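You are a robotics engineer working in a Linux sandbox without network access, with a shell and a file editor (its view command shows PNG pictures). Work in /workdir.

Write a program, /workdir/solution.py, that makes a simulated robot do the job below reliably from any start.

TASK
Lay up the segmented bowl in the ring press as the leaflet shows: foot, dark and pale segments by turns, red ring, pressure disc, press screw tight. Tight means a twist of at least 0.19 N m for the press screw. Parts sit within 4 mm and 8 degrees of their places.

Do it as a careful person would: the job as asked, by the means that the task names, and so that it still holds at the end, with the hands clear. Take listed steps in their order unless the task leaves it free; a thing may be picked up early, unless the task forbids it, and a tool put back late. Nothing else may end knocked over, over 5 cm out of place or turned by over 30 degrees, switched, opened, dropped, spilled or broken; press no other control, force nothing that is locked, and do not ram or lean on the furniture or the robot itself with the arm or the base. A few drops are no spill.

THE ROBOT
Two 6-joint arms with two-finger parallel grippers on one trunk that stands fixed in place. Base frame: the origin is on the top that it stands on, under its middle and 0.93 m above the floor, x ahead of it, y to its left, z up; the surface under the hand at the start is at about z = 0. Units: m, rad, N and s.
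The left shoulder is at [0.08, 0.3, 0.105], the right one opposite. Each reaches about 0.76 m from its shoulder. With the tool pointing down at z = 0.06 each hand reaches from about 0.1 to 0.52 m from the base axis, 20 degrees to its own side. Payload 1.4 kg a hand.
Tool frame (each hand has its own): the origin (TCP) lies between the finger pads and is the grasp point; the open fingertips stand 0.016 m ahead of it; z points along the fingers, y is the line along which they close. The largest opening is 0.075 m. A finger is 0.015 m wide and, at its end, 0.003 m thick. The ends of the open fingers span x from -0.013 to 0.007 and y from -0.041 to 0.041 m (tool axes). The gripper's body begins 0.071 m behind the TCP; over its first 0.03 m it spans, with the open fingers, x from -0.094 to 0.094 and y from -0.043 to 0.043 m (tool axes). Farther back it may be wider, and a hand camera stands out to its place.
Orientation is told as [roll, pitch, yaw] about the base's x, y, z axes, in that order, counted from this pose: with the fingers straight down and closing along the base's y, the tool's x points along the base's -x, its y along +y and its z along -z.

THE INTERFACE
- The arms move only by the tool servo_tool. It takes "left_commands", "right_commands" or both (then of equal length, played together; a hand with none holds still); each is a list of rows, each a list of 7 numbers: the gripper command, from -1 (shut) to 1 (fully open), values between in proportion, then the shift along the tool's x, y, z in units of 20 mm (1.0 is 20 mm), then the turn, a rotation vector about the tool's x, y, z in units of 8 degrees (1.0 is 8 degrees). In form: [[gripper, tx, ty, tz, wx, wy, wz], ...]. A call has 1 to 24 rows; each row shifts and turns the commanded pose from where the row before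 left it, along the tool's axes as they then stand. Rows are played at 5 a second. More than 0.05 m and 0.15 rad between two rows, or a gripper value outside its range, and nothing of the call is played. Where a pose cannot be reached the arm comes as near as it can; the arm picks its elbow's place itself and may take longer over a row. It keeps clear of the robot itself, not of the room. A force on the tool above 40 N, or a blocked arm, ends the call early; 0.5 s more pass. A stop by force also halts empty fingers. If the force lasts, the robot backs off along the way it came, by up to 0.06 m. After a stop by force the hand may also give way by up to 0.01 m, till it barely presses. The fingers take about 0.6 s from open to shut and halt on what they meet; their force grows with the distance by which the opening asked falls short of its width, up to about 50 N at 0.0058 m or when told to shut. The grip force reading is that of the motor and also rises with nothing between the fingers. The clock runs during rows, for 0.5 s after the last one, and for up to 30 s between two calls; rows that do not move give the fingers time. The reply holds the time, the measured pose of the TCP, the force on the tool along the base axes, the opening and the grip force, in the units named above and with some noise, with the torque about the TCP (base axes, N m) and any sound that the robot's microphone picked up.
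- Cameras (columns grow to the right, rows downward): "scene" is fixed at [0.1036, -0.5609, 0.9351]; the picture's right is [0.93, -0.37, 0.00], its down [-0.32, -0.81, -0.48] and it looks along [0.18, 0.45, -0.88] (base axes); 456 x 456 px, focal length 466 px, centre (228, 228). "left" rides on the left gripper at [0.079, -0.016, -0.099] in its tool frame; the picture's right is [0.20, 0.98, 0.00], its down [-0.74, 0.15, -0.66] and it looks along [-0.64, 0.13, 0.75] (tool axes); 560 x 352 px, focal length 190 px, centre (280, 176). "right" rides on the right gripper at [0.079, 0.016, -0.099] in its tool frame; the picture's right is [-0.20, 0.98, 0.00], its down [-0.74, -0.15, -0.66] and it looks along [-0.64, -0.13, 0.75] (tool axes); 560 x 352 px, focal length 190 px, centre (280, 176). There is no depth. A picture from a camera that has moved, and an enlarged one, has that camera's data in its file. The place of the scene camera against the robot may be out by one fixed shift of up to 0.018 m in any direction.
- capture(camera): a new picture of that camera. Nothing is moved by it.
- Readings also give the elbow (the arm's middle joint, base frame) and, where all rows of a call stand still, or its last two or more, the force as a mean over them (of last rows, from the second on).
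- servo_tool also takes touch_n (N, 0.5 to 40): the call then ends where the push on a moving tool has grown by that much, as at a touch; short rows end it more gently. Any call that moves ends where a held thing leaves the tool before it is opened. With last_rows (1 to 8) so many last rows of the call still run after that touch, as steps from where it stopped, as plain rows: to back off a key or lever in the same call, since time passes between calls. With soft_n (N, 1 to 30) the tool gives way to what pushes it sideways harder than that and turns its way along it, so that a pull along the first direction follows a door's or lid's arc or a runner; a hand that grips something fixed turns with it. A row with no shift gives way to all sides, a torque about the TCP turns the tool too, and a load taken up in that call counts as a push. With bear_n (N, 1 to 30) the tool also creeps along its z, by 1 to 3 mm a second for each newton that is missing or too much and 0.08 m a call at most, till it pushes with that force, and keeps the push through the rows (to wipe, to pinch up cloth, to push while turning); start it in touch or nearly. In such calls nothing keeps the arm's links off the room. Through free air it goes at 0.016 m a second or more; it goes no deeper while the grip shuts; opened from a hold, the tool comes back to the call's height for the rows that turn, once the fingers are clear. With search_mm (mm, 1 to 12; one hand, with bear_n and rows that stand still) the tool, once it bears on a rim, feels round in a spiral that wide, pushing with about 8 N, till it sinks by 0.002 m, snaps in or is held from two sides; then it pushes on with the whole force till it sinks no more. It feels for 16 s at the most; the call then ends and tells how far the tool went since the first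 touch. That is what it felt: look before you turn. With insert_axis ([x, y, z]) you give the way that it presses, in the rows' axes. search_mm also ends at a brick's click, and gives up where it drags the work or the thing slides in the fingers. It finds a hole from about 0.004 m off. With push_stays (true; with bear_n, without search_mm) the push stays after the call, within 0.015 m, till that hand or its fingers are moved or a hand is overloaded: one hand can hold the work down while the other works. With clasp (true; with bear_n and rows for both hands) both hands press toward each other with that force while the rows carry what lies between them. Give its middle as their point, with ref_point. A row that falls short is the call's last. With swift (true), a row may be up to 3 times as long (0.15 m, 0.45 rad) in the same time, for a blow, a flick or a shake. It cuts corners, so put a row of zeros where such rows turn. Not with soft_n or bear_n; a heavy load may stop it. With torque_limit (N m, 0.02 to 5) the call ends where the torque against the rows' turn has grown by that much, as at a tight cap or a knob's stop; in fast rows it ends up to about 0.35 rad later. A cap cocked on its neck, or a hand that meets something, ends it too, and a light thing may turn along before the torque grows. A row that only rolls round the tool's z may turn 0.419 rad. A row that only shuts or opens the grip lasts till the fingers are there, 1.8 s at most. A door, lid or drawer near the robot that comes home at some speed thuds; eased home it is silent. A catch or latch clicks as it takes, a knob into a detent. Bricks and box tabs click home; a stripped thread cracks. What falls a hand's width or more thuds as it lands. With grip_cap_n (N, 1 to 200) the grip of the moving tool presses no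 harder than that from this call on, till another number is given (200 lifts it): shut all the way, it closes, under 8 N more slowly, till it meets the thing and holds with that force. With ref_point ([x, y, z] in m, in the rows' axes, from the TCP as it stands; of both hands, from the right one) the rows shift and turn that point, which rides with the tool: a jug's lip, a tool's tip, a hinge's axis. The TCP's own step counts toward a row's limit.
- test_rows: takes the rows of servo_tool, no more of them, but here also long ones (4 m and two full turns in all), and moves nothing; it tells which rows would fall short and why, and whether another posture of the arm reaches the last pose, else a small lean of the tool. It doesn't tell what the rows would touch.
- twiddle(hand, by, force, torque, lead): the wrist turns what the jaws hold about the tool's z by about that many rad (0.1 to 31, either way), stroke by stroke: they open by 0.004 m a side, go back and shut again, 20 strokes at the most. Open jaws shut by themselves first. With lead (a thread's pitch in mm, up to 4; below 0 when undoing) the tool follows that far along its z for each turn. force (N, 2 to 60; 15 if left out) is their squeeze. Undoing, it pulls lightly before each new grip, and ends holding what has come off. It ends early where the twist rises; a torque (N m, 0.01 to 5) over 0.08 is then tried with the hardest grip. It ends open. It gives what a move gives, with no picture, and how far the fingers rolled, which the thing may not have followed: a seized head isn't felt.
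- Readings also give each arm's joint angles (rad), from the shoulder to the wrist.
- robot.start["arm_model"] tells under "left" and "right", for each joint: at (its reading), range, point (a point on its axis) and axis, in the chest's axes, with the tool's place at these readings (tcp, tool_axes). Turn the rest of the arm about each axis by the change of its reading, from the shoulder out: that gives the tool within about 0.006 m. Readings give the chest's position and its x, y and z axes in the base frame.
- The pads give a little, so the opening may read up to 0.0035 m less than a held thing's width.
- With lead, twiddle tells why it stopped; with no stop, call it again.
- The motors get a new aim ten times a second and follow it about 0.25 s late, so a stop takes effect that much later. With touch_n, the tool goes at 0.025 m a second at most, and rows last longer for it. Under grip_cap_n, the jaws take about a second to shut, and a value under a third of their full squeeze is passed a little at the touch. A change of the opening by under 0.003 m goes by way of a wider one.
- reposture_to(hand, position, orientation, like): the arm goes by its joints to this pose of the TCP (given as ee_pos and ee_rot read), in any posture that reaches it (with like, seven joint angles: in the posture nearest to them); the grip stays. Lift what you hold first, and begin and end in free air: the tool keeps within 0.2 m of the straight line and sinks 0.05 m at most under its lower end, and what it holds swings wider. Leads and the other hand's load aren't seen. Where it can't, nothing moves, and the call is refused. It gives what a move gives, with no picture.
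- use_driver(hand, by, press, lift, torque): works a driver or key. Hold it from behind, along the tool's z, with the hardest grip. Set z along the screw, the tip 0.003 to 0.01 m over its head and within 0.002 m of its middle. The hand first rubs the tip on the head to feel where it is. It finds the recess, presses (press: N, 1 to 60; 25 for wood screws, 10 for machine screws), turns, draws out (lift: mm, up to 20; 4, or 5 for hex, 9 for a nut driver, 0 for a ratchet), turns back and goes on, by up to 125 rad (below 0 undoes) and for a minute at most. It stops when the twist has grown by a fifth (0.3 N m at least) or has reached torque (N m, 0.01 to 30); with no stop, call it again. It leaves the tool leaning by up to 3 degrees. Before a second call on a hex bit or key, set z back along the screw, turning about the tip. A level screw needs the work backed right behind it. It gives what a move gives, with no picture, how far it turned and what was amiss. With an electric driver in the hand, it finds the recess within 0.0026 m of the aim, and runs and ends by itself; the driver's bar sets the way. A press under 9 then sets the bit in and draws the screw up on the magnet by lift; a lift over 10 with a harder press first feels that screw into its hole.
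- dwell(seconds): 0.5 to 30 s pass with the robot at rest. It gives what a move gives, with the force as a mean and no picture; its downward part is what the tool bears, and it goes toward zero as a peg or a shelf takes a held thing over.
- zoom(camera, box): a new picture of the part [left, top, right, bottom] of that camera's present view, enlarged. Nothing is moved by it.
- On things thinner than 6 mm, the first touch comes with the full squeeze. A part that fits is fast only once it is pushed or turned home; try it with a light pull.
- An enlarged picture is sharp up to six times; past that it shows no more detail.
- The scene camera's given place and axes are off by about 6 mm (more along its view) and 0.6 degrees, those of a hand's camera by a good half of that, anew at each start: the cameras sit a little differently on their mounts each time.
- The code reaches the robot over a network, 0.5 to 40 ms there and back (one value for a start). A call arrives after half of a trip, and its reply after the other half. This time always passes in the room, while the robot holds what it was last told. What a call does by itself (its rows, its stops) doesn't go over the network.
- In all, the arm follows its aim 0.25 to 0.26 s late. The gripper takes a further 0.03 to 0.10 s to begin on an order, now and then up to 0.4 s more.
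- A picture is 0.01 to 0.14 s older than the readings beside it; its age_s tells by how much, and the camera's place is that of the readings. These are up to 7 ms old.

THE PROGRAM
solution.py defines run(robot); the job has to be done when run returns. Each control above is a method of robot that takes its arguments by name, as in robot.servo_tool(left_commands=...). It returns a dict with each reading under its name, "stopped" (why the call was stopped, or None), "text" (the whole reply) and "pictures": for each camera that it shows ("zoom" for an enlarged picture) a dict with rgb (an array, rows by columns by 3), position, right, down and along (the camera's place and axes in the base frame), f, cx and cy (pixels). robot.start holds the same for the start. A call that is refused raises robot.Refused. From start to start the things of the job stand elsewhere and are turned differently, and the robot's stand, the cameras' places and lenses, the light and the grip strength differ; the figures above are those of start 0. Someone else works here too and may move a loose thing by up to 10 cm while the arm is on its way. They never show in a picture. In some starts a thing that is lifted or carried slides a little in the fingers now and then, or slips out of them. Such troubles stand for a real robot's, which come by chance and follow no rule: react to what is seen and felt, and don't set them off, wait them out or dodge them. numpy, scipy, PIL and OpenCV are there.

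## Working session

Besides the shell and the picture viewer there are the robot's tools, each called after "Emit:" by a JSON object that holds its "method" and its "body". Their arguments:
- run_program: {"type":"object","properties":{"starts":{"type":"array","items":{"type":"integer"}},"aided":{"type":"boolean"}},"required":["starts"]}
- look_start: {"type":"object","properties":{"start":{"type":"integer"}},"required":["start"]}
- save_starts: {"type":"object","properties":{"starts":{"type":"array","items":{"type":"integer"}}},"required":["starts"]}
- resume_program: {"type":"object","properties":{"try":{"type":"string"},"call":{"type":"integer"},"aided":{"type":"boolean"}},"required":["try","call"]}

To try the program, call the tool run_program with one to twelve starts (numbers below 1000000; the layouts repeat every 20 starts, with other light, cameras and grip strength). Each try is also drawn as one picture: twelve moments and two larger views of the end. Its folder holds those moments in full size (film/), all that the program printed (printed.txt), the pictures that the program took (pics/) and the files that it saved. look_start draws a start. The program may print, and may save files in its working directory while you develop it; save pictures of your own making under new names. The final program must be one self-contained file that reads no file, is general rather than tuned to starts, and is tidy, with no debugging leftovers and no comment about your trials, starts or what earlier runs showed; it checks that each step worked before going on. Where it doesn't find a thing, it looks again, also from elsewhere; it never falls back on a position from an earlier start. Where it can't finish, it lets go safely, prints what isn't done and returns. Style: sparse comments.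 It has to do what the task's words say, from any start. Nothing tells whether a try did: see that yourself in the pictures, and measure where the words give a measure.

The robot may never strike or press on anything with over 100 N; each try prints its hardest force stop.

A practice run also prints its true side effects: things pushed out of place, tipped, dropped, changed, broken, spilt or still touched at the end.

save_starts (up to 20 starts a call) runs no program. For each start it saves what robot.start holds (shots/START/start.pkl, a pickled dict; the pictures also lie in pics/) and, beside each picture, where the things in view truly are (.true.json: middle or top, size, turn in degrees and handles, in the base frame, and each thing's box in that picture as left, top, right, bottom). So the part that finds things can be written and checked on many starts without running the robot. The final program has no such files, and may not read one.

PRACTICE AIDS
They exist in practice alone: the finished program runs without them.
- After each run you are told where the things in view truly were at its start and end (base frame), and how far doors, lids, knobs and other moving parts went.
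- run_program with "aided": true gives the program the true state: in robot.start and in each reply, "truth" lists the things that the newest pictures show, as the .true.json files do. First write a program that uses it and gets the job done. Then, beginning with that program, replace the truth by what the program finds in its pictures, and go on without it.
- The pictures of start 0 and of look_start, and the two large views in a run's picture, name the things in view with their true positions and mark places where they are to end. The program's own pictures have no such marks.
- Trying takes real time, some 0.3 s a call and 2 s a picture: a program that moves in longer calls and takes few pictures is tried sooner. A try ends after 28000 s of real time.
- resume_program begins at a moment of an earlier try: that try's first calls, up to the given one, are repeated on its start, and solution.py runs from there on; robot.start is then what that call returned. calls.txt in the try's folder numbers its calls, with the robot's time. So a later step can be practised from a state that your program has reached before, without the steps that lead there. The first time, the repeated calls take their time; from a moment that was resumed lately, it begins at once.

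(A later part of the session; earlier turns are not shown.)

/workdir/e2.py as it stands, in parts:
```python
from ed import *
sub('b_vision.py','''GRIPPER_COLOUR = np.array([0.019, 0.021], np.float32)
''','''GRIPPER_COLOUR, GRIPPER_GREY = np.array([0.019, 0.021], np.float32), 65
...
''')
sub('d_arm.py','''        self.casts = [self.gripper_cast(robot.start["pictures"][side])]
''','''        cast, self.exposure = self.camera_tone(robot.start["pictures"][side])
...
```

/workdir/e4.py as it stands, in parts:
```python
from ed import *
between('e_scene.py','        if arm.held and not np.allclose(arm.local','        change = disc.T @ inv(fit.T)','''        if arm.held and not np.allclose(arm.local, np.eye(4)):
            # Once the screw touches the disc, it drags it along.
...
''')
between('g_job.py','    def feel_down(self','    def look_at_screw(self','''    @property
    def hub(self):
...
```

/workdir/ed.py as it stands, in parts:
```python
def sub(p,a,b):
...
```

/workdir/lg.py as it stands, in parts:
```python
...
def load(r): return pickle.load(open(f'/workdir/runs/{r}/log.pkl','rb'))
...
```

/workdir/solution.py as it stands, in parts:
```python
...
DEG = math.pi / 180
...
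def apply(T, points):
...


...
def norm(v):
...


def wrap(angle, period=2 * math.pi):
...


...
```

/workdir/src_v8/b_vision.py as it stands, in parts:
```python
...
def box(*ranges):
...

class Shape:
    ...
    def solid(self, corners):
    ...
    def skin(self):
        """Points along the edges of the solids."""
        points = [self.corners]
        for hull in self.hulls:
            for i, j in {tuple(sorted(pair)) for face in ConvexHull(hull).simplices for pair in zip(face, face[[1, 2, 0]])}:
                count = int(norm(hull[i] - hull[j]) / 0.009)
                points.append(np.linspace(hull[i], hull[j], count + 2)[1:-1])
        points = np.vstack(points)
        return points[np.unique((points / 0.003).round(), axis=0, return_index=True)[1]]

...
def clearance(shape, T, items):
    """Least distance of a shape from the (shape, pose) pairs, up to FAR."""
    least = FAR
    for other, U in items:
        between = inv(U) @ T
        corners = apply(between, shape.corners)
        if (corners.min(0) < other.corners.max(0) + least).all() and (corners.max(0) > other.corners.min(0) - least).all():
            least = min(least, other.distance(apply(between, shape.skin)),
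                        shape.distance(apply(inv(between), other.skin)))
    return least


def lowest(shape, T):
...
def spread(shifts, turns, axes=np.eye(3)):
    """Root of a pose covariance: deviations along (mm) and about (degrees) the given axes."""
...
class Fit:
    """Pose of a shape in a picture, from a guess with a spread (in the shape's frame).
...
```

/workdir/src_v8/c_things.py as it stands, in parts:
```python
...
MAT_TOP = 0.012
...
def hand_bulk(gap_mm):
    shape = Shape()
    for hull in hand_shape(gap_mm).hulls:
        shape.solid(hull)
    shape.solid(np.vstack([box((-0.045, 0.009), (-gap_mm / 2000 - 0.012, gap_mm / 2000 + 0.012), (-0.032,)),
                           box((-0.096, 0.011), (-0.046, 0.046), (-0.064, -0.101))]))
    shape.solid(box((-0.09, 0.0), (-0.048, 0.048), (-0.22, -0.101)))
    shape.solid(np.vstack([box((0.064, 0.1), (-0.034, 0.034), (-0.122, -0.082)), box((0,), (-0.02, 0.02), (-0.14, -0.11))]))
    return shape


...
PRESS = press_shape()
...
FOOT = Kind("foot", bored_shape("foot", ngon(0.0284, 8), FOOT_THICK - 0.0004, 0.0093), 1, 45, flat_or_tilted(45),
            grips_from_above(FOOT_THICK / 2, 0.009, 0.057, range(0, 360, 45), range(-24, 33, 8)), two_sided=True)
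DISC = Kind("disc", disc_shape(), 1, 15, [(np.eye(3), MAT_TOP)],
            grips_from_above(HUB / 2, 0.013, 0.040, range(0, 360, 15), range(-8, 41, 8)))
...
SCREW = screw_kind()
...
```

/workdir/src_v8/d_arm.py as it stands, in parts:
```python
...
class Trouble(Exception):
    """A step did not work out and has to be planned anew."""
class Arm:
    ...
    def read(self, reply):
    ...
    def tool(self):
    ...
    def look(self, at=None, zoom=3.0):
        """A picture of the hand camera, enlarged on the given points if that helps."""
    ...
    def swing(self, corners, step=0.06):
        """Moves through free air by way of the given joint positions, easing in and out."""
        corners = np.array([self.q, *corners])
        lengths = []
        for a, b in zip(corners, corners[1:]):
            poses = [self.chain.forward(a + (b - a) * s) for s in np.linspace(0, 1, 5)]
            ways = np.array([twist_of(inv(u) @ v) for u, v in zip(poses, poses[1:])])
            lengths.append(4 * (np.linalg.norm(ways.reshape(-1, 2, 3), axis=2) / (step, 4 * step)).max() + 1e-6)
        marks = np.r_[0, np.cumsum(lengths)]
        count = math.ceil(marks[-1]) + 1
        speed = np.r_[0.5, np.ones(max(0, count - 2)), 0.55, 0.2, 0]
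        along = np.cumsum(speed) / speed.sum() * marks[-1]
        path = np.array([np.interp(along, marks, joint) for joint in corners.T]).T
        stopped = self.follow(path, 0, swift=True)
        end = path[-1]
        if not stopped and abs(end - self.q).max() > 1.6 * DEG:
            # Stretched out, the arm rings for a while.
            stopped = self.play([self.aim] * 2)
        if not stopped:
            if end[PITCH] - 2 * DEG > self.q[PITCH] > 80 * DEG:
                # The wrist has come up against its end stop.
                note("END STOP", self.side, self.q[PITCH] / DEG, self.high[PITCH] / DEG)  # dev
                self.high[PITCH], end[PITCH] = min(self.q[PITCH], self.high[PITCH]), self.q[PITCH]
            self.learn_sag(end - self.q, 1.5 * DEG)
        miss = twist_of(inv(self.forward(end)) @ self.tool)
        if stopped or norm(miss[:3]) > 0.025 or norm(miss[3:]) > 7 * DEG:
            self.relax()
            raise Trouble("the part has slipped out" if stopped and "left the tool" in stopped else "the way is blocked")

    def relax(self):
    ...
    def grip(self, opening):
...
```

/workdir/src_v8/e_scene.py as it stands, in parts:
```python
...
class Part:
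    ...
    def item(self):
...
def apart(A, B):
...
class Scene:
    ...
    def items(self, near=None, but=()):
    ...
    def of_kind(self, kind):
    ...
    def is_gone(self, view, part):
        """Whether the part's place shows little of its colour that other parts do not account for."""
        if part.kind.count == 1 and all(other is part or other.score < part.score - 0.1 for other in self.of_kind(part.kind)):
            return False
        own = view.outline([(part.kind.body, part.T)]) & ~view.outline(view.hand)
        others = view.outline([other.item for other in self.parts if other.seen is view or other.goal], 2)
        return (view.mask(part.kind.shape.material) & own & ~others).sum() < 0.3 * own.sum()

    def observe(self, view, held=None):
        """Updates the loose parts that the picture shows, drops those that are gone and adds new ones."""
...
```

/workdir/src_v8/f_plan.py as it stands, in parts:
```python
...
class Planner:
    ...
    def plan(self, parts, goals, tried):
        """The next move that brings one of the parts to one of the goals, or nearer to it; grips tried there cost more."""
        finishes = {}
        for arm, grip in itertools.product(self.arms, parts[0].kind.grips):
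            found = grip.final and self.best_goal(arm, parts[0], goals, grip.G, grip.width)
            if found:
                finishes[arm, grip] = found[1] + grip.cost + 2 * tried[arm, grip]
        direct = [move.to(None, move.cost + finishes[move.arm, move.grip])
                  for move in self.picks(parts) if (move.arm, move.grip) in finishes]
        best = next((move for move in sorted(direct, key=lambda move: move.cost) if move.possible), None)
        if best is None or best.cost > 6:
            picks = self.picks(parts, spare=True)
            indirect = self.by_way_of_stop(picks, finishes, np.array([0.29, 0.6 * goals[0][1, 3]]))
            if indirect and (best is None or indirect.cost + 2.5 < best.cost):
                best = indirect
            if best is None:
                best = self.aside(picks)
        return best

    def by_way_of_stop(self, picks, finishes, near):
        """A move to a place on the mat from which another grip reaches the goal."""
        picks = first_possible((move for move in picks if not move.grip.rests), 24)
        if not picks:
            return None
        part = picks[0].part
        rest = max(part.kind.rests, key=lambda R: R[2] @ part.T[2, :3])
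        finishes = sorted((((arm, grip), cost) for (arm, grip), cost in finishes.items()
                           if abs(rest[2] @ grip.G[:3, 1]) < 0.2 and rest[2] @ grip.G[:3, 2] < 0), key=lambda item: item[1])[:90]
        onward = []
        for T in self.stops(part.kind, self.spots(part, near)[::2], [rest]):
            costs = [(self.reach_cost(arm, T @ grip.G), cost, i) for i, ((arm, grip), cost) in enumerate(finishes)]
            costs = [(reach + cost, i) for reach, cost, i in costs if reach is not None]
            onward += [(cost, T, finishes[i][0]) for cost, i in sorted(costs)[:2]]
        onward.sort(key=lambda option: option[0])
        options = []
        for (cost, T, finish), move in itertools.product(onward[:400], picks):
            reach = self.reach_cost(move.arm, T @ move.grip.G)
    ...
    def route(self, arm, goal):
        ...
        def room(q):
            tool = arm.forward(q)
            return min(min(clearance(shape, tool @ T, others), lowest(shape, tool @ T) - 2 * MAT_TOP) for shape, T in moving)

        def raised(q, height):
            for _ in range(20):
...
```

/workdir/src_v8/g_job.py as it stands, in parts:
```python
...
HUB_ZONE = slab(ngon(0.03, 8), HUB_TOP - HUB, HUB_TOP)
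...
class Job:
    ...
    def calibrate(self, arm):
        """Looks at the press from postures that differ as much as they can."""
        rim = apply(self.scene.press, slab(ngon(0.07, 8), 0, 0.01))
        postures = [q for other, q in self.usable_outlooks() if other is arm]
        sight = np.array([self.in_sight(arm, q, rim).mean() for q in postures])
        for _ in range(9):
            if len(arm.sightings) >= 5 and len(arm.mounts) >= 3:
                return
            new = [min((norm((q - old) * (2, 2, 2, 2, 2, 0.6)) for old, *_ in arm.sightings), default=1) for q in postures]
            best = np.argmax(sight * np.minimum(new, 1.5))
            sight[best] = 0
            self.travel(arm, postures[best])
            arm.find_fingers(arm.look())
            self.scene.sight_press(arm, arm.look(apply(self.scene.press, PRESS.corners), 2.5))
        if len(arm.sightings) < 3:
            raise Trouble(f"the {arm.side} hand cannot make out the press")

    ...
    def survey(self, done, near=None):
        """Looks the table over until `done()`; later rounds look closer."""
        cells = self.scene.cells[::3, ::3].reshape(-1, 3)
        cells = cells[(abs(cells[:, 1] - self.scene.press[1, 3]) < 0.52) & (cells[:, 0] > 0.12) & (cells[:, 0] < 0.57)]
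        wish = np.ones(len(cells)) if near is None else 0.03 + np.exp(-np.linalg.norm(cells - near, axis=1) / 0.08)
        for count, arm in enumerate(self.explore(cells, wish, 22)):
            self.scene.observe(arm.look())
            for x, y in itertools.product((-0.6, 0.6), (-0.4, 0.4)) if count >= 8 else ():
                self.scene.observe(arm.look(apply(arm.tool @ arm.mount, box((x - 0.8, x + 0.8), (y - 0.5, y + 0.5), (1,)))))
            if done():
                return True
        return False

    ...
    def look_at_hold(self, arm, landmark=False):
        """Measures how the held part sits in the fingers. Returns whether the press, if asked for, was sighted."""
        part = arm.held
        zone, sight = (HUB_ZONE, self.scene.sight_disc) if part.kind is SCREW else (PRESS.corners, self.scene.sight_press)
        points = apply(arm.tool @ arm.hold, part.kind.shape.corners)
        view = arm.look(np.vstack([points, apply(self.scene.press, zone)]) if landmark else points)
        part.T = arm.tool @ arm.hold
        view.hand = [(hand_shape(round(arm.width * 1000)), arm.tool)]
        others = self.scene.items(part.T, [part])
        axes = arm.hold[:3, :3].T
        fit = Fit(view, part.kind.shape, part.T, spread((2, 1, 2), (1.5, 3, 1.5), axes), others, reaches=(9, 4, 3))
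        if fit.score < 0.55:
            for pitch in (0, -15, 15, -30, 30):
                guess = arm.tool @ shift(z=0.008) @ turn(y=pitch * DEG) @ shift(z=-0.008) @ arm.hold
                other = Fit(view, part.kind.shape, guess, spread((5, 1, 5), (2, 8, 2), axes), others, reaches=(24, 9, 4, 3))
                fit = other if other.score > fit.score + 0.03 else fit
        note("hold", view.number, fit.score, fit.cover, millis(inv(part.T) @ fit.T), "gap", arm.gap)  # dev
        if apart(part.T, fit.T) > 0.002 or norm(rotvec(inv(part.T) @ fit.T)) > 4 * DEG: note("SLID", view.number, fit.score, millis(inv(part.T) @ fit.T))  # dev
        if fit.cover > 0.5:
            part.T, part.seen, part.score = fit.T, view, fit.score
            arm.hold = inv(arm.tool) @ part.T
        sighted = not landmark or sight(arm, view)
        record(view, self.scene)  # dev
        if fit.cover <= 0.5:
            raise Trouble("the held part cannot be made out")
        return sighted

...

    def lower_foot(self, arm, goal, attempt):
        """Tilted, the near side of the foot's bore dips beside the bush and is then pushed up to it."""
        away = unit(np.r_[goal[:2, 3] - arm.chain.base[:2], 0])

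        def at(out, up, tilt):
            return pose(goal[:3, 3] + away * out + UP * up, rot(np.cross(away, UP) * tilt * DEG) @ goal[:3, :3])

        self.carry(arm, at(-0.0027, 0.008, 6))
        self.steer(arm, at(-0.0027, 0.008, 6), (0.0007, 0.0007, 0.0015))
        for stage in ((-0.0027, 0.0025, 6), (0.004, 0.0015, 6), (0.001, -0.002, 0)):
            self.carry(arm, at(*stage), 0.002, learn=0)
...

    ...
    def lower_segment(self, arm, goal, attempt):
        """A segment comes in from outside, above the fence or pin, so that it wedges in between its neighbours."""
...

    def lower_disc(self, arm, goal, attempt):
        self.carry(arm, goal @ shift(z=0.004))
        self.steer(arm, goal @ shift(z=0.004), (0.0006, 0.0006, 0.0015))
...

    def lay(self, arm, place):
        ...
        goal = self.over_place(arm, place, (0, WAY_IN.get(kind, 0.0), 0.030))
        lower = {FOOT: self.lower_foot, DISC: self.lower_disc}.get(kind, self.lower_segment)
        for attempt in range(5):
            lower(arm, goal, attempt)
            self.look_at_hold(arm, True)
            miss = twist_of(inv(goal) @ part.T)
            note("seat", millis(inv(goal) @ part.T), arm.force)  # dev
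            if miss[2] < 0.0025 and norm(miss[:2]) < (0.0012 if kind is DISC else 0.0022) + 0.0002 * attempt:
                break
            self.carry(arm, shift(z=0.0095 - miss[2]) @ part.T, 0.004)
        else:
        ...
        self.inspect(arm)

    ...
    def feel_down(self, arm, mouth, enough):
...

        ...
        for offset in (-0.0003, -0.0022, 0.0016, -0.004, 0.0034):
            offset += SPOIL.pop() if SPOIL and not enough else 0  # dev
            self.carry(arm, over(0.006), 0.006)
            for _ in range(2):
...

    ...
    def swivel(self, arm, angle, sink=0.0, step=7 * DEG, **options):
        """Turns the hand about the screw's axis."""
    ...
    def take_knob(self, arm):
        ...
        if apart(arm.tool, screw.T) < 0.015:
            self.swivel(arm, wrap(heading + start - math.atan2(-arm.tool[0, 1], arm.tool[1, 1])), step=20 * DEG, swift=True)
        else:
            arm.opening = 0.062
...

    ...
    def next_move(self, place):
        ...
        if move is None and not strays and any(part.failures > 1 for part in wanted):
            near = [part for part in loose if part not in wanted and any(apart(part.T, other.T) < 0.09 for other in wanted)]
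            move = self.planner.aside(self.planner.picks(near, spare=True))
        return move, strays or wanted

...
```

```bash
cd /workdir; cat > e5.py <<'EOF'
from ed import *
sub('b_vision.py','''            for i, j in {tuple(sorted(pair)) for face in ConvexHull(hull).simplices for pair in zip(face, face[[1, 2, 0]])}:
''','''            faces = ConvexHull(hull).simplices
            for i, j in {tuple(sorted(pair)) for face in faces for pair in zip(face, face[[1, 2, 0]])}:
''')
sub('b_vision.py','''        if (corners.min(0) < other.corners.max(0) + least).all() and (corners.max(0) > other.corners.min(0) - least).all():
''','''        if np.maximum(corners.min(0) - other.corners.max(0), other.corners.min(0) - corners.max(0)).max() < least:
''')
sub('c_things.py','''    shape.solid(np.vstack([box((0.064, 0.1), (-0.034, 0.034), (-0.122, -0.082)), box((0,), (-0.02, 0.02), (-0.14, -0.11))]))
''','''    shape.solid(np.vstack([box((0.064, 0.1), (-0.034, 0.034), (-0.122, -0.082)),
                           box((0,), (-0.02, 0.02), (-0.14, -0.11))]))
''')
sub('d_arm.py','''            raise Trouble("the part has slipped out" if stopped and "left the tool" in stopped else "the way is blocked")
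''','''            raise Trouble("the part has slipped out" if "left the tool" in str(stopped) else "the way is blocked")
''')
sub('e_scene.py','''        if part.kind.count == 1 and all(other is part or other.score < part.score - 0.1 for other in self.of_kind(part.kind)):
''','''        rivals = [other for other in self.of_kind(part.kind) if other is not part and other.score >= part.score - 0.1]
        if part.kind.count == 1 and not rivals:
''')
sub('f_plan.py','''"""The next move that brings one of the parts to one of the goals, or nearer to it; grips tried there cost more."""''','''"""The next move that brings one of the parts to a goal, or nearer to it; grips tried there cost more."""''')
sub('f_plan.py','''rest[2] @ grip.G[:3, 2] < 0), key=lambda item: item[1])[:90]''','''rest[2] @ grip.G[:3, 2] < 0),
                          key=lambda item: item[1])[:90]''')
sub('f_plan.py','''            return min(min(clearance(shape, tool @ T, others), lowest(shape, tool @ T) - 2 * MAT_TOP) for shape, T in moving)
''','''            return min(min(clearance(shape, tool @ T, others), lowest(shape, tool @ T) - 2 * MAT_TOP)
                       for shape, T in moving)
''')
sub('g_job.py','''            new = [min((norm((q - old) * (2, 2, 2, 2, 2, 0.6)) for old, *_ in arm.sightings), default=1) for q in postures]
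''','''            new = [min((norm((q - old) * (2, 2, 2, 2, 2, 0.6)) for old, *_ in arm.sightings), default=1)
                   for q in postures]
''')
sub('g_job.py','''                self.scene.observe(arm.look(apply(arm.tool @ arm.mount, box((x - 0.8, x + 0.8), (y - 0.5, y + 0.5), (1,)))))
''','''                quarter = box((x - 0.8, x + 0.8), (y - 0.5, y + 0.5), (1,))
                self.scene.observe(arm.look(apply(arm.tool @ arm.mount, quarter)))
''')
sub('g_job.py','''        part = arm.held
        zone, sight = (HUB_ZONE, self.scene.sight_disc) if part.kind is SCREW else (PRESS.corners, self.scene.sight_press)
''','''        part, scene = arm.held, self.scene
        zone, sight = (HUB_ZONE, scene.sight_disc) if part.kind is SCREW else (PRESS.corners, scene.sight_press)
''')
sub('g_job.py','''np.vstack([points, apply(self.scene.press, zone)])''','''np.vstack([points, apply(scene.press, zone)])''')
sub('g_job.py','''        others = self.scene.items(part.T, [part])
        axes''','''        others = scene.items(part.T, [part])
        axes''')
sub('g_job.py','''                other = Fit(view, part.kind.shape, guess, spread((5, 1, 5), (2, 8, 2), axes), others, reaches=(24, 9, 4, 3))
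''','''                other = Fit(view, part.kind.shape, guess, spread((5, 1, 5), (2, 8, 2), axes), others, (24, 9, 4, 3))
''')
sub('g_job.py','''            self.swivel(arm, wrap(heading + start - math.atan2(-arm.tool[0, 1], arm.tool[1, 1])), step=20 * DEG, swift=True)
''','''            now = math.atan2(-arm.tool[0, 1], arm.tool[1, 1])
            self.swivel(arm, wrap(heading + start - now), step=20 * DEG, swift=True)
''')
sub('g_job.py','''            near = [part for part in loose if part not in wanted and any(apart(part.T, other.T) < 0.09 for other in wanted)]
''','''            near = [part for part in loose
                    if part not in wanted and any(apart(part.T, other.T) < 0.09 for other in wanted)]
''')
sub('g_job.py','''            offset += SPOIL.pop() if SPOIL and not enough else 0  # dev
''','')
sub('g_job.py','''    def lower_foot(self, arm, goal, attempt):''','''    def lower_foot(self, arm, goal):''')
sub('g_job.py','''    def lower_disc(self, arm, goal, attempt):''','''    def lower_disc(self, arm, goal):''')
sub('g_job.py','''        lower = {FOOT: self.lower_foot, DISC: self.lower_disc}.get(kind, self.lower_segment)
        for attempt in range(5):
            lower(arm, goal, attempt)
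''','''        for attempt in range(5):
            if kind is FOOT:
                self.lower_foot(arm, goal)
            elif kind is DISC:
                self.lower_disc(arm, goal)
            else:
                self.lower_segment(arm, goal, attempt)
''')
EOF
python e5.py && python build.py final && awk 'length>120' solution.py | wc -l; python - <<'EOF'
import ast,builtins
s=open('/workdir/solution.py').read(); t=ast.parse(s)
ns={}; exec(compile(s,'solution','exec'),ns)
bound={n.id for n in ast.walk(t) if isinstance(n,ast.Name) and isinstance(n.ctx,ast.Store)}|{a.arg for n in ast.walk(t) if isinstance(n,ast.arguments) for a in n.args+n.kwonlyargs+[x for x in (n.vararg,n.kwarg) if x]}|{n.name for n in ast.walk(t) if isinstance(n,(ast.FunctionDef,ast.ExceptHandler))}
print('undefined',{n.id for n in ast.walk(t) if isinstance(n,ast.Name) and n.id not in bound and n.id not in ns and not hasattr(builtins,n.id)})
# blocks that lost their only statement would not compile; list loops/ifs for a look
print([l for l in s.splitlines() if 'robot.count' in l or 'robot.t,' in l or 'open(' in l])
EOF
cp -r src src_v9; cp solution.py final_v9.py
```

```text
2286 lines
0
undefined set()
[]
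```

Emit:
{"method": "run_program", "body": {"starts": [200,205,207,209,210,213,215,217,218,216,223,221]}}

```text
start 200: the program ran to its end; ended at 848 s after 1039 calls; force stops 0; side effects: none; picture: runs/038_start200/film.png
truly, at the start (base frame, m): eight-sided bowl foot middle [0.443, 0.14, 0.018], turned 93.0 degrees; walnut bowl segment middle [0.188, 0.055, 0.013], turned 101.0 degrees; maple bowl segment middle [0.265, 0.23, 0.025], turned -90.0 degrees; walnut bowl segment middle [0.227, 0.344, 0.025], turned -139.0 degrees; maple bowl segment middle [0.29, 0.141, 0.025], turned -2.0 degrees; walnut bowl segment middle [0.335, 0.23, 0.025], turned -90.0 degrees; maple bowl segment middle [0.335, 0.315, 0.025], turned -90.0 degrees; walnut bowl segment middle [0.405, 0.236, 0.025], turned -90.0 degrees; maple bowl segment middle [0.43, 0.311, 0.025], turned 93.0 degrees; red bowl segment middle [0.178, -0.149, 0.013], turned 22.0 degrees; red bowl segment middle [0.269, -0.239, 0.025], turned 123.0 degrees; red bowl segment middle [0.182, -0.294, 0.013], turned 44.0 degrees; red bowl segment middle [0.241, -0.431, 0.013], turned 62.0 degrees; red bowl segment middle [0.358, -0.152, 0.025], turned 0.0 degrees; red bowl segment middle [0.358, -0.217, 0.025], turned 0.0 degrees; red bowl segment middle [0.358, -0.282, 0.025], turned 0.0 degrees
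truly, at the end (base frame, m): maple bowl segment middle [0.392, 0.022, 0.054], turned -45.0 degrees; red bowl segment middle [0.413, 0.015, 0.079], turned -70.0 degrees; red bowl segment middle [0.413, -0.032, 0.079], turned -113.0 degrees; red bowl segment middle [0.305, 0.01, 0.079], turned 68.0 degrees; red bowl segment middle [0.338, -0.065, 0.079], turned 158.0 degrees; red bowl segment middle [0.306, -0.034, 0.079], turned 113.0 degrees; red bowl segment middle [0.382, -0.065, 0.079], turned -157.0 degrees; pressure disc middle [0.36, -0.01, 0.102], turned -59.0 degrees; press screw middle [0.36, -0.01, 0.093], turned -13.0 degrees; ring press middle [0.36, -0.01, 0.043], turned -90.0 degrees; long cardboard box middle [0.39, -0.73, 0.1], turned -178.0 degrees; spare bar lamp middle [0.177, 0.717, 0.011], turned -172.0 degrees; bowl parts board middle [0.39, -0.01, 0.031], turned -90.0 degrees
red segment at 157.5 degrees: the part lies otherwise than thought
red segment at 157.5 degrees: the hand met something
The bowl is laid up and the press screw is tight.

start 205: the program ran to its end; ended at 840 s after 917 calls; force stops 0; side effects: none; picture: runs/038_start205/film.png
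truly, at the start (base frame, m): eight-sided bowl foot middle [0.462, -0.057, 0.018], turned 158.0 degrees; walnut bowl segment middle [0.236, -0.04, 0.025], turned 99.0 degrees; maple bowl segment middle [0.194, 0.053, 0.019], turned -150.0 degrees; walnut bowl segment middle [0.237, 0.194, 0.017], turned 141.0 degrees; maple bowl segment middle [0.355, -0.054, 0.025], turned 144.0 degrees; walnut bowl segment middle [0.335, 0.03, 0.025], turned -90.0 degrees; maple bowl segment middle [0.335, 0.115, 0.025], turned -90.0 degrees; walnut bowl segment middle [0.405, 0.036, 0.025], turned -90.0 degrees; maple bowl segment middle [0.384, 0.213, 0.013], turned -97.0 degrees; red bowl segment middle [0.279, -0.35, 0.025], turned 161.0 degrees; red bowl segment middle [0.173, -0.373, 0.013], turned 50.0 degrees; red bowl segment middle [0.179, -0.461, 0.017], turned -127.0 degrees; red bowl segment middle [0.178, -0.589, 0.013], turned 46.0 degrees; red bowl segment middle [0.358, -0.352, 0.025], turned 0.0 degrees; red bowl segment middle [0.358, -0.417, 0.025], turned 0.0 degrees; red bowl segment middle [0.358, -0.482, 0.025], turned 0.0 degrees
truly, at the end (base frame, m): walnut bowl segment middle [0.314, -0.211, 0.054], turned 90.0 degrees; maple bowl segment middle [0.327, -0.179, 0.054], turned 46.0 degrees; maple bowl segment middle [0.327, -0.243, 0.054], turned 135.0 degrees; walnut bowl segment middle [0.359, -0.256, 0.054], turned 180.0 degrees; maple bowl segment middle [0.392, -0.243, 0.054], turned -135.0 degrees; red bowl segment middle [0.306, -0.233, 0.079], turned 112.0 degrees; red bowl segment middle [0.382, -0.265, 0.079], turned -158.0 degrees; red bowl segment middle [0.337, -0.264, 0.079], turned 157.0 degrees; red bowl segment middle [0.381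, -0.158, 0.079], turned -22.0 degrees; red bowl segment middle [0.414, -0.188, 0.079], turned -67.0 degrees; red bowl segment middle [0.338, -0.157, 0.079], turned 23.0 degrees; red bowl segment middle [0.307, -0.189, 0.079], turned 67.0 degrees; pressure disc middle [0.359, -0.21, 0.102], turned -53.0 degrees; press screw middle [0.36, -0.21, 0.093], turned -15.0 degrees; ring press middle [0.36, -0.21, 0.043], turned -90.0 degrees; bowl parts board middle [0.39, -0.21, 0.031], turned -90.0 degrees
The bowl is laid up and the press screw is tight.

start 207: the program ran to its end; ended at 799 s after 922 calls; force stops 0; side effects: none; picture: runs/038_start207/film.png
truly, at the start (base frame, m): eight-sided bowl foot middle [0.437, 0.084, 0.018], turned -162.0 degrees; walnut bowl segment middle [0.184, 0.067, 0.013], turned -110.0 degrees; maple bowl segment middle [0.194, 0.143, 0.02], turned 10.0 degrees; walnut bowl segment middle [0.185, 0.223, 0.013], turned -104.0 degrees; maple bowl segment middle [0.335, 0.095, 0.025], turned -90.0 degrees; walnut bowl segment middle [0.318, 0.171, 0.025], turned -82.0 degrees; maple bowl segment middle [0.306, 0.298, 0.025], turned 73.0 degrees; walnut bowl segment middle [0.415, 0.181, 0.025], turned 90.0 degrees; maple bowl segment middle [0.429, 0.304, 0.025], turned -162.0 degrees; red bowl segment middle [0.22, -0.191, 0.025], turned 14.0 degrees; red bowl segment middle [0.165, -0.263, 0.013], turned -126.0 degrees; red bowl segment middle [0.265, -0.332, 0.025], turned 0.0 degrees; red bowl segment middle [0.265, -0.482, 0.013], turned -133.0 degrees; red bowl segment middle [0.358, -0.202, 0.025], turned 0.0 degrees; red bowl segment middle [0.358, -0.267, 0.025], turned 0.0 degrees; red bowl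 segment middle [0.358, -0.332, 0.025], turned 0.0 degrees
truly, at the end (base frame, m): walnut bowl segment middle [0.36, -0.106, 0.054], turned -180.0 degrees; maple bowl segment middle [0.328, -0.092, 0.054], turned 135.0 degrees; red bowl segment middle [0.337, -0.006, 0.079], turned 22.0 degrees; red bowl segment middle [0.307, -0.038, 0.079], turned 68.0 degrees; red bowl segment middle [0.413, -0.036, 0.079], turned -68.0 degrees; red bowl segment middle [0.336, -0.114, 0.079], turned 158.0 degrees; red bowl segment middle [0.381, -0.006, 0.079], turned -23.0 degrees; red bowl segment middle [0.306, -0.082, 0.079], turned 113.0 degrees; red bowl segment middle [0.38, -0.115, 0.079], turned -156.0 degrees; red bowl segment middle [0.414, -0.081, 0.079], turned -113.0 degrees; pressure disc middle [0.36, -0.061, 0.102], turned -45.0 degrees; press screw middle [0.36, -0.06, 0.093], turned -15.0 degrees; ring press middle [0.36, -0.06, 0.043], turned -90.0 degrees; bowl parts board middle [0.39, -0.06, 0.031], turned -90.0 degrees
red segment at 157.5 degrees: the way is blocked
The bowl is laid up and the press screw is tight.

start 209: the program ran to its end; ended at 901 s after 969 calls; force stops 0; side effects: none; picture: runs/038_start209/film.png
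truly, at the start (base frame, m): eight-sided bowl foot middle [0.452, 0.102, 0.018], turned -65.0 degrees; walnut bowl segment middle [0.235, 0.089, 0.025], turned 72.0 degrees; maple bowl segment middle [0.18, 0.179, 0.017], turned -161.0 degrees; walnut bowl segment middle [0.172, 0.256, 0.017], turned 89.0 degrees; maple bowl segment middle [0.343, 0.08, 0.025], turned -32.0 degrees; walnut bowl segment middle [0.335, 0.18, 0.025], turned -90.0 degrees; maple bowl segment middle [0.321, 0.288, 0.025], turned -62.0 degrees; walnut bowl segment middle [0.405, 0.186, 0.025], turned -90.0 degrees; maple bowl segment middle [0.406, 0.254, 0.025], turned -42.0 degrees; red bowl segment middle [0.173, -0.224, 0.013], turned -98.0 degrees; red bowl segment middle [0.252, -0.31, 0.025], turned 6.0 degrees; red bowl segment middle [0.171, -0.376, 0.013], turned -55.0 degrees; red bowl segment middle [0.293, -0.471, 0.013], turned -114.0 degrees; red bowl segment middle [0.358, -0.202, 0.025], turned 0.0 degrees; red bowl segment middle [0.358, -0.267, 0.025], turned 0.0 degrees; red bowl segment middle [0.358, -0.332, 0.025], turned 0.0 degrees
truly, at the end (base frame, m): walnut bowl segment middle [0.36, -0.106, 0.054], turned 180.0 degrees; maple bowl segment middle [0.392, -0.029, 0.054], turned -45.0 degrees; red bowl segment middle [0.337, -0.114, 0.079], turned 158.0 degrees; red bowl segment middle [0.413, -0.036, 0.079], turned -67.0 degrees; red bowl segment middle [0.305, -0.039, 0.079], turned 68.0 degrees; red bowl segment middle [0.306, -0.083, 0.079], turned 113.0 degrees; red bowl segment middle [0.335, -0.007, 0.079], turned 23.0 degrees; red bowl segment middle [0.382, -0.113, 0.079], turned -157.0 degrees; red bowl segment middle [0.415, -0.08, 0.079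], turned -112.0 degrees; red bowl segment middle [0.38, -0.007, 0.079], turned -22.0 degrees; pressure disc middle [0.36, -0.06, 0.102], turned -66.0 degrees; press screw middle [0.36, -0.06, 0.093], turned -26.0 degrees; ring press middle [0.36, -0.06, 0.043], turned -90.0 degrees; bowl parts board middle [0.39, -0.06, 0.031], turned -90.0 degrees; long cardboard box middle [0.39, -0.78, 0.1], turned -178.0 degrees
red segment at 292.5 degrees: the part lies otherwise than thought
The bowl is laid up and the press screw is tight.

start 210: the program ran to its end; ended at 869 s after 885 calls; force stops 0; side effects: none; picture: runs/038_start210/film.png
truly, at the start (base frame, m): eight-sided bowl foot middle [0.469, 0.077, 0.018], turned 93.0 degrees; walnut bowl segment middle [0.212, 0.018, 0.025], turned -115.0 degrees; maple bowl segment middle [0.239, 0.102, 0.025], turned -8.0 degrees; walnut bowl segment middle [0.219, 0.294, 0.013], turned -82.0 degrees; maple bowl segment middle [0.335, 0.045, 0.025], turned -90.0 degrees; walnut bowl segment middle [0.335, 0.13, 0.025], turned -90.0 degrees; maple bowl segment middle [0.283, 0.291, 0.013], turned 167.0 degrees; walnut bowl segment middle [0.427, 0.154, 0.025], turned 169.0 degrees; maple bowl segment middle [0.398, 0.259, 0.025], turned 80.0 degrees; red bowl segment middle [0.194, -0.171, 0.02], turned 171.0 degrees; red bowl segment middle [0.212, -0.308, 0.025], turned -128.0 degrees; red bowl segment middle [0.265, -0.382, 0.025], turned 0.0 degrees; red bowl segment middle [0.198, -0.447, 0.02], turned -27.0 degrees; red bowl segment middle [0.358, -0.252, 0.025], turned 0.0 degrees; red bowl segment middle [0.358, -0.317, 0.025], turned 0.0 degrees; red bowl segment middle [0.358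, -0.382, 0.025], turned 0.0 degrees
truly, at the end (base frame, m): walnut bowl segment middle [0.36, -0.156, 0.054], turned -180.0 degrees; maple bowl segment middle [0.328, -0.143, 0.054], turned 135.0 degrees; maple bowl segment middle [0.328, -0.08, 0.054], turned 45.0 degrees; red bowl segment middle [0.382, -0.164, 0.079], turned -157.0 degrees; red bowl segment middle [0.339, -0.165, 0.079], turned 158.0 degrees; red bowl segment middle [0.413, -0.087, 0.079], turned -67.0 degrees; red bowl segment middle [0.306, -0.09, 0.079], turned 67.0 degrees; red bowl segment middle [0.307, -0.134, 0.079], turned 112.0 degrees; red bowl segment middle [0.414, -0.134, 0.079], turned -112.0 degrees; red bowl segment middle [0.335, -0.057, 0.079], turned 22.0 degrees; red bowl segment middle [0.379, -0.055, 0.079], turned -22.0 degrees; pressure disc middle [0.36, -0.11, 0.102], turned -39.0 degrees; press screw middle [0.36, -0.11, 0.093], turned -26.0 degrees; ring press middle [0.36, -0.11, 0.043], turned -90.0 degrees; bowl parts board middle [0.39, -0.11, 0.031], turned -90.0 degrees
foot: the hand met something
walnut segment at 180 degrees: the part is not where it was
maple segment at 135 degrees: the part has slipped out
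The bowl is laid up and the press screw is tight.

start 213: the program ran to its end; ended at 1217 s after 1238 calls; force stops 0; side effects: none; picture: runs/038_start213/film.png
truly, at the start (base frame, m): eight-sided bowl foot middle [0.475, 0.059, 0.018], turned -61.0 degrees; maple bowl segment middle [0.257, 0.119, 0.025], turned -6.0 degrees; walnut bowl segment middle [0.22, 0.208, 0.025], turned -141.0 degrees; maple bowl segment middle [0.376, 0.062, 0.025], turned 76.0 degrees; walnut bowl segment middle [0.346, 0.16, 0.025], turned 138.0 degrees; maple bowl segment middle [0.301, 0.304, 0.013], turned -25.0 degrees; walnut bowl segment middle [0.405, 0.136, 0.025], turned -90.0 degrees; maple bowl segment middle [0.448, 0.288, 0.013], turned -25.0 degrees; red bowl segment middle [0.214, -0.216, 0.025], turned 99.0 degrees; red bowl segment middle [0.235, -0.297, 0.025], turned -130.0 degrees; red bowl segment middle [0.194, -0.392, 0.019], turned -116.0 degrees; red bowl segment middle [0.196, -0.49, 0.02], turned 3.0 degrees; red bowl segment middle [0.358, -0.252, 0.025], turned 0.0 degrees; red bowl segment middle [0.358, -0.317, 0.025], turned 0.0 degrees; red bowl segment middle [0.358, -0.382, 0.025], turned 0.0 degrees; red bowl segment middle [0.321, -0.531, 0.013], turned -170.0 degrees
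truly, at the end (base frame, m): maple bowl segment middle [0.327, -0.142, 0.054], turned 135.0 degrees; walnut bowl segment middle [0.359, -0.156, 0.054], turned -179.0 degrees; red bowl segment middle [0.413, -0.133, 0.079], turned -112.0 degrees; red bowl segment middle [0.381, -0.165, 0.079], turned -156.0 degrees; red bowl segment middle [0.307, -0.089, 0.079], turned 68.0 degrees; red bowl segment middle [0.306, -0.133, 0.079], turned 113.0 degrees; red bowl segment middle [0.413, -0.086, 0.079], turned -67.0 degrees; red bowl segment middle [0.337, -0.164, 0.079], turned 158.0 degrees; pressure disc middle [0.36, -0.111, 0.102], turned -40.0 degrees; press screw middle [0.36, -0.11, 0.093], turned -26.0 degrees; ring press middle [0.36, -0.11, 0.043], turned -90.0 degrees; bowl parts board middle [0.39, -0.11, 0.031], turned -90.0 degrees
foot: the part is not where it was
foot: the part is not where it was
maple segment at 225 degrees: the grip is not as wide as the part
walnut segment at 270 degrees: the grip is not as wide as the part
walnut segment at 270 degrees: the grip is not as wide as the part
walnut segment at 270 degrees: the part does not go into its place
maple segment at 315 degrees: the grip is not as wide as the part
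maple segment at 315 degrees: the grip is not as wide as the part
maple segment at 315 degrees: the grip is not as wide as the part
walnut segment at 0 degrees: the grip is not as wide as the part
walnut segment at 0 degrees: the grip is not as wide as the part
maple segment at 135 degrees: the grip is not as wide as the part
pressure disc: the grip is not as wide as the part
The bowl is laid up and the press screw is tight.

start 215: the program ran to its end; ended at 879 s after 1235 calls; force stops 0; side effects: none; picture: runs/038_start215/film.png
truly, at the start (base frame, m): eight-sided bowl foot middle [0.41, 0.147, 0.018], turned -90.0 degrees; walnut bowl segment middle [0.167, 0.143, 0.013], turned -133.0 degrees; maple bowl segment middle [0.285, 0.221, 0.025], turned 95.0 degrees; walnut bowl segment middle [0.196, 0.337, 0.021], turned 146.0 degrees; maple bowl segment middle [0.335, 0.145, 0.025], turned -90.0 degrees; walnut bowl segment middle [0.335, 0.23, 0.025], turned -90.0 degrees; maple bowl segment middle [0.365, 0.306, 0.025], turned 14.0 degrees; walnut bowl segment middle [0.405, 0.236, 0.025], turned -90.0 degrees; maple bowl segment middle [0.384, 0.383, 0.013], turned -2.0 degrees; red bowl segment middle [0.265, -0.152, 0.025], turned 0.0 degrees; red bowl segment middle [0.176, -0.222, 0.016], turned 83.0 degrees; red bowl segment middle [0.167, -0.321, 0.013], turned 66.0 degrees; red bowl segment middle [0.291, -0.391, 0.023], turned -102.0 degrees; red bowl segment middle [0.358, -0.152, 0.025], turned 0.0 degrees; red bowl segment middle [0.358, -0.217, 0.025], turned 0.0 degrees; red bowl segment middle [0.358, -0.282, 0.025], turned 0.0 degrees
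truly, at the end (base frame, m): maple bowl segment middle [0.392, 0.022, 0.054], turned -45.0 degrees; red bowl segment middle [0.337, 0.042, 0.079], turned 23.0 degrees; red bowl segment middle [0.382, -0.064, 0.079], turned -157.0 degrees; red bowl segment middle [0.381, 0.044, 0.079], turned -23.0 degrees; red bowl segment middle [0.415, -0.03, 0.079], turned -113.0 degrees; red bowl segment middle [0.413, 0.014, 0.079], turned -68.0 degrees; pressure disc middle [0.359, -0.01, 0.102], turned -51.0 degrees; press screw middle [0.36, -0.01, 0.093], turned -26.0 degrees; ring press middle [0.36, -0.01, 0.043], turned -90.0 degrees; long cardboard box middle [0.39, -0.73, 0.1], turned -178.0 degrees; bowl parts board middle [0.39, -0.01, 0.031], turned -90.0 degrees
walnut segment at 90 degrees: the hand met something
walnut segment at 90 degrees: the hand met something
pressure disc: the held part cannot be made out
pressure disc: the part has slipped out
The bowl is laid up and the press screw is tight.

start 217: the program ran to its end; ended at 864 s after 906 calls; force stops 0; side effects: none; picture: runs/038_start217/film.png
truly, at the start (base frame, m): eight-sided bowl foot middle [0.407, 0.045, 0.018], turned -174.0 degrees; walnut bowl segment middle [0.215, 0.045, 0.025], turned -90.0 degrees; maple bowl segment middle [0.19, 0.129, 0.025], turned 159.0 degrees; walnut bowl segment middle [0.167, 0.246, 0.025], turned -5.0 degrees; maple bowl segment middle [0.317, 0.032, 0.025], turned -120.0 degrees; walnut bowl segment middle [0.285, 0.13, 0.025], turned -90.0 degrees; maple bowl segment middle [0.313, 0.315, 0.013], turned -26.0 degrees; walnut bowl segment middle [0.355, 0.136, 0.025], turned -90.0 degrees; maple bowl segment middle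 [0.424, 0.247, 0.025], turned -77.0 degrees; red bowl segment middle [0.251, -0.241, 0.025], turned 22.0 degrees; red bowl segment middle [0.193, -0.312, 0.025], turned -2.0 degrees; red bowl segment middle [0.215, -0.382, 0.025], turned 0.0 degrees; red bowl segment middle [0.141, -0.502, 0.018], turned 20.0 degrees; red bowl segment middle [0.333, -0.249, 0.025], turned 103.0 degrees; red bowl segment middle [0.308, -0.317, 0.025], turned 0.0 degrees; red bowl segment middle [0.308, -0.382, 0.025], turned 0.0 degrees
truly, at the end (base frame, m): walnut bowl segment middle [0.31, -0.156, 0.054], turned -180.0 degrees; red bowl segment middle [0.286, -0.058, 0.079], turned 22.0 degrees; red bowl segment middle [0.255, -0.09, 0.079], turned 67.0 degrees; red bowl segment middle [0.33, -0.055, 0.079], turned -23.0 degrees; red bowl segment middle [0.288, -0.165, 0.079], turned 157.0 degrees; red bowl segment middle [0.332, -0.164, 0.079], turned -158.0 degrees; red bowl segment middle [0.364, -0.131, 0.079], turned -112.0 degrees; red bowl segment middle [0.257, -0.134, 0.079], turned 112.0 degrees; red bowl segment middle [0.363, -0.085, 0.079], turned -68.0 degrees; pressure disc middle [0.31, -0.11, 0.102], turned -40.0 degrees; press screw middle [0.31, -0.11, 0.093], turned -27.0 degrees; ring press middle [0.31, -0.11, 0.043], turned -90.0 degrees; bowl parts board middle [0.34, -0.11, 0.031], turned -90.0 degrees
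red segment at 337.5 degrees: the part has slipped out
The bowl is laid up and the press screw is tight.

start 218: the program ran to its end; ended at 959 s after 962 calls; force stops 0; side effects: none; picture: runs/038_start218/film.png
truly, at the start (base frame, m): eight-sided bowl foot middle [0.41, 0.047, 0.018], turned -90.0 degrees; maple bowl segment middle [0.261, 0.118, 0.025], turned -33.0 degrees; walnut bowl segment middle [0.216, 0.221, 0.025], turned 41.0 degrees; maple bowl segment middle [0.335, 0.045, 0.025], turned -90.0 degrees; walnut bowl segment middle [0.335, 0.13, 0.025], turned -90.0 degrees; maple bowl segment middle [0.316, 0.253, 0.025], turned 53.0 degrees; walnut bowl segment middle [0.405, 0.136, 0.025], turned -90.0 degrees; maple bowl segment middle [0.447, 0.239, 0.025], turned -138.0 degrees; red bowl segment middle [0.223, -0.25, 0.025], turned -26.0 degrees; red bowl segment middle [0.282, -0.356, 0.025], turned -3.0 degrees; red bowl segment middle [0.172, -0.406, 0.013], turned 15.0 degrees; red bowl segment middle [0.301, -0.506, 0.02], turned -100.0 degrees; red bowl segment middle [0.358, -0.252, 0.025], turned 0.0 degrees; red bowl segment middle [0.358, -0.317, 0.025], turned 0.0 degrees; red bowl segment middle [0.358, -0.382, 0.025], turned 0.0 degrees; red bowl segment middle [0.361, -0.503, 0.02], turned -97.0 degrees
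truly, at the end (base frame, m): walnut bowl segment middle [0.314, -0.111, 0.054], turned 90.0 degrees; walnut bowl segment middle [0.36, -0.065, 0.054], turned 0.0 degrees; maple bowl segment middle [0.328, -0.143, 0.054], turned 135.0 degrees; walnut bowl segment middle [0.359, -0.156, 0.054], turned -180.0 degrees; maple bowl segment middle [0.393, -0.079, 0.054], turned -45.0 degrees; maple bowl segment middle [0.327, -0.079, 0.054], turned 45.0 degrees; red bowl segment middle [0.306, -0.134, 0.079], turned 112.0 degrees; red bowl segment middle [0.337, -0.058, 0.079], turned 22.0 degrees; red bowl segment middle [0.413, -0.132, 0.079], turned -113.0 degrees; red bowl segment middle [0.381, -0.056, 0.079], turned -23.0 degrees; red bowl segment middle [0.338, -0.165, 0.079], turned 157.0 degrees; red bowl segment middle [0.381, -0.165, 0.079], turned -158.0 degrees; red bowl segment middle [0.307, -0.09, 0.079], turned 67.0 degrees; pressure disc middle [0.36, -0.11, 0.102], turned -58.0 degrees; press screw middle [0.36, -0.11, 0.093], turned -150.0 degrees; spare bar lamp middle [0.177, 0.617, 0.011], turned -172.0 degrees
maple segment at 45 degrees: the part does not go into its place
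press screw: no room for the fingers
The bowl is laid up and the press screw is tight.

start 216: the program ran to its end; ended at 815 s after 884 calls; force stops 0; side effects: none; picture: runs/038_start216/film.png
truly, at the start (base frame, m): eight-sided bowl foot middle [0.41, 0.147, 0.018], turned -90.0 degrees; walnut bowl segment middle [0.266, 0.13, 0.025], turned 99.0 degrees; maple bowl segment middle [0.223, 0.213, 0.025], turned 16.0 degrees; walnut bowl segment middle [0.256, 0.388, 0.017], turned -160.0 degrees; maple bowl segment middle [0.335, 0.145, 0.025], turned -90.0 degrees; walnut bowl segment middle [0.335, 0.23, 0.025], turned -90.0 degrees; maple bowl segment middle [0.36, 0.33, 0.025], turned 46.0 degrees; walnut bowl segment middle [0.405, 0.236, 0.025], turned -90.0 degrees; maple bowl segment middle [0.449, 0.379, 0.021], turned 56.0 degrees; red bowl segment middle [0.22, -0.064, 0.025], turned -47.0 degrees; red bowl segment middle [0.244, -0.242, 0.025], turned 105.0 degrees; red bowl segment middle [0.166, -0.278, 0.013], turned -178.0 degrees; red bowl segment middle [0.185, -0.347, 0.013], turned 108.0 degrees; red bowl segment middle [0.358, -0.152, 0.025], turned 0.0 degrees; red bowl segment middle [0.356, -0.202, 0.025], turned -8.0 degrees; red bowl segment middle [0.358, -0.282, 0.025], turned 0.0 degrees
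truly, at the end (base frame, m): walnut bowl segment middle [0.315, -0.011, 0.054], turned 90.0 degrees; maple bowl segment middle [0.393, 0.021, 0.054], turned -46.0 degrees; walnut bowl segment middle [0.36, -0.056, 0.054], turned 180.0 degrees; walnut bowl segment middle [0.359, 0.035, 0.054], turned 0.0 degrees; maple bowl segment middle [0.328, 0.021, 0.054], turned 45.0 degrees; red bowl segment middle [0.382, -0.064, 0.079], turned -157.0 degrees; red bowl segment middle [0.338, -0.064, 0.079], turned 158.0 degrees; red bowl segment middle [0.305, 0.01, 0.079], turned 68.0 degrees; red bowl segment middle [0.414, -0.033, 0.079], turned -112.0 degrees; red bowl segment middle [0.335, 0.043, 0.079], turned 23.0 degrees; red bowl segment middle [0.382, 0.043, 0.079], turned -23.0 degrees; red bowl segment middle [0.415, 0.011, 0.079], turned -67.0 degrees; red bowl segment middle [0.307, -0.033, 0.079], turned 113.0 degrees; pressure disc middle [0.36, -0.01, 0.102], turned 38.0 degrees; press screw middle [0.36, -0.01, 0.093], turned 132.0 degrees; ring press middle [0.36, -0.01, 0.043], turned -90.0 degrees
The bowl is laid up and the press screw is tight.

start 223: the program ran to its end; ended at 950 s after 1187 calls; force stops 0; side effects: none; picture: runs/038_start223/film.png
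truly, at the start (base frame, m): eight-sided bowl foot middle [0.41, 0.047, 0.018], turned -90.0 degrees; walnut bowl segment middle [0.211, 0.028, 0.025], turned -62.0 degrees; maple bowl segment middle [0.171, 0.137, 0.013], turned -75.0 degrees; maple bowl segment middle [0.335, 0.045, 0.025], turned -90.0 degrees; walnut bowl segment middle [0.339, 0.111, 0.025], turned 172.0 degrees; maple bowl segment middle [0.333, 0.263, 0.025], turned -161.0 degrees; walnut bowl segment middle [0.405, 0.136, 0.025], turned -90.0 degrees; maple bowl segment middle [0.405, 0.22, 0.025], turned -90.0 degrees; red bowl segment middle [0.18, -0.243, 0.017], turned -163.0 degrees; red bowl segment middle [0.265, -0.317, 0.025], turned 0.0 degrees; red bowl segment middle [0.28, -0.418, 0.025], turned -55.0 degrees; red bowl segment middle [0.358, -0.252, 0.025], turned 0.0 degrees; red bowl segment middle [0.358, -0.317, 0.025], turned 0.0 degrees; red bowl segment middle [0.358, -0.382, 0.025], turned 0.0 degrees; red bowl segment middle [0.32, -0.505, 0.019], turned -31.0 degrees; pressure disc middle [0.493, -0.32, 0.029], turned -90.0 degrees
truly, at the end (base frame, m): walnut bowl segment middle [0.36, -0.155, 0.054], turned 180.0 degrees; maple bowl segment middle [0.328, -0.142, 0.054], turned 135.0 degrees; maple bowl segment middle [0.328, -0.077, 0.054], turned 46.0 degrees; red bowl segment middle [0.305, -0.088, 0.079], turned 68.0 degrees; red bowl segment middle [0.381, -0.163, 0.079], turned -157.0 degrees; red bowl segment middle [0.336, -0.164, 0.079], turned 158.0 degrees; red bowl segment middle [0.306, -0.132, 0.079], turned 113.0 degrees; red bowl segment middle [0.414, -0.131, 0.079], turned -113.0 degrees; red bowl segment middle [0.336, -0.057, 0.079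], turned 23.0 degrees; pressure disc middle [0.36, -0.11, 0.102], turned -59.0 degrees; press screw middle [0.36, -0.11, 0.093], turned 119.0 degrees; ring press middle [0.36, -0.11, 0.043], turned -90.0 degrees; spare bar lamp middle [0.177, 0.617, 0.011], turned -172.0 degrees; bowl parts board middle [0.39, -0.11, 0.031], turned -90.0 degrees
maple segment at 225 degrees: the part is not where it was
red segment at 157.5 degrees: the hand met something
The bowl is laid up and the press screw is tight.

start 221: the program ran to its end; ended at 1368 s after 1107 calls; force stops 0; side effects: none; picture: runs/038_start221/film.png
truly, at the start (base frame, m): eight-sided bowl foot middle [0.41, 0.147, 0.018], turned -90.0 degrees; walnut bowl segment middle [0.177, 0.208, 0.013], turned 89.0 degrees; maple bowl segment middle [0.265, 0.23, 0.025], turned -90.0 degrees; walnut bowl segment middle [0.252, 0.342, 0.025], turned -89.0 degrees; maple bowl segment middle [0.335, 0.145, 0.025], turned -90.0 degrees; walnut bowl segment middle [0.328, 0.241, 0.025], turned 5.0 degrees; maple bowl segment middle [0.334, 0.295, 0.025], turned -172.0 degrees; walnut bowl segment middle [0.405, 0.236, 0.025], turned -90.0 degrees; maple bowl segment middle [0.426, 0.387, 0.013], turned -8.0 degrees; red bowl segment middle [0.215, -0.091, 0.025], turned 40.0 degrees; red bowl segment middle [0.269, -0.227, 0.025], turned 175.0 degrees; red bowl segment middle [0.176, -0.288, 0.017], turned -159.0 degrees; red bowl segment middle [0.23, -0.365, 0.025], turned -46.0 degrees; red bowl segment middle [0.358, -0.152, 0.025], turned 0.0 degrees; red bowl segment middle [0.358, -0.217, 0.025], turned 0.0 degrees; red bowl segment middle [0.358, -0.282, 0.025], turned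 0.0 degrees
truly, at the end (base frame, m): red bowl segment middle [0.306, -0.033, 0.079], turned 112.0 degrees; red bowl segment middle [0.338, -0.064, 0.079], turned 157.0 degrees; red bowl segment middle [0.306, 0.01, 0.079], turned 67.0 degrees; red bowl segment middle [0.336, 0.043, 0.079], turned 22.0 degrees; red bowl segment middle [0.414, 0.012, 0.079], turned -67.0 degrees; red bowl segment middle [0.382, -0.064, 0.079], turned -158.0 degrees; red bowl segment middle [0.383, 0.043, 0.079], turned -22.0 degrees; red bowl segment middle [0.412, -0.032, 0.079], turned -113.0 degrees; pressure disc middle [0.36, -0.012, 0.102], turned -67.0 degrees; press screw middle [0.555, 0.109, 0.02], turned -148.0 degrees; ring press middle [0.36, -0.01, 0.043], turned -90.0 degrees; spare bar lamp middle [0.177, 0.717, 0.011], turned -172.0 degrees; long cardboard box middle [0.39, -0.73, 0.1], turned -178.0 degrees; bowl parts board middle [0.39, -0.01, 0.031], turned -90.0 degrees
foot: the hand met something
maple segment at 315 degrees: the hand met something
maple segment at 45 degrees: the part is not where it was
red segment at 157.5 degrees: the hand met something
press screw: the part is not where it was
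press screw: the part is not where it was
Not done: press screw, tightening
```

```bash
cd /workdir; ls runs/038_start221 runs/038_start221/film; ls runs/038_start221/pics | wc -l; tail -3 runs/038_start221/calls.txt | cut -c1-200; python - <<'EOF'
import json,glob
for s in (1,1001,1021):
    for f in glob.glob(f'/workdir/shots/{s}/pics/*.true.json'):
        j=json.load(open(f)); L=j if isinstance(j,list) else j.get('things',j)
        for t in L:
            if 'screw' in str(t): print(s,f[-20:],str(t)[:250])
EOF
```

```text
runs/038_start221:
calls.txt
film
film.png
pics
printed.txt
solution.py

runs/038_start221/film:
00_0s.png
01_38s.png
02_95s.png
03_136s.png
04_220s.png
05_307s.png
06_469s.png
07_647s.png
08_807s.png
09_952s.png
10_1177s.png
11_1368s.png
736
1105 1356.4 s servo_tool
1106 1356.4 s capture
1107 1367.8 s servo_tool
```

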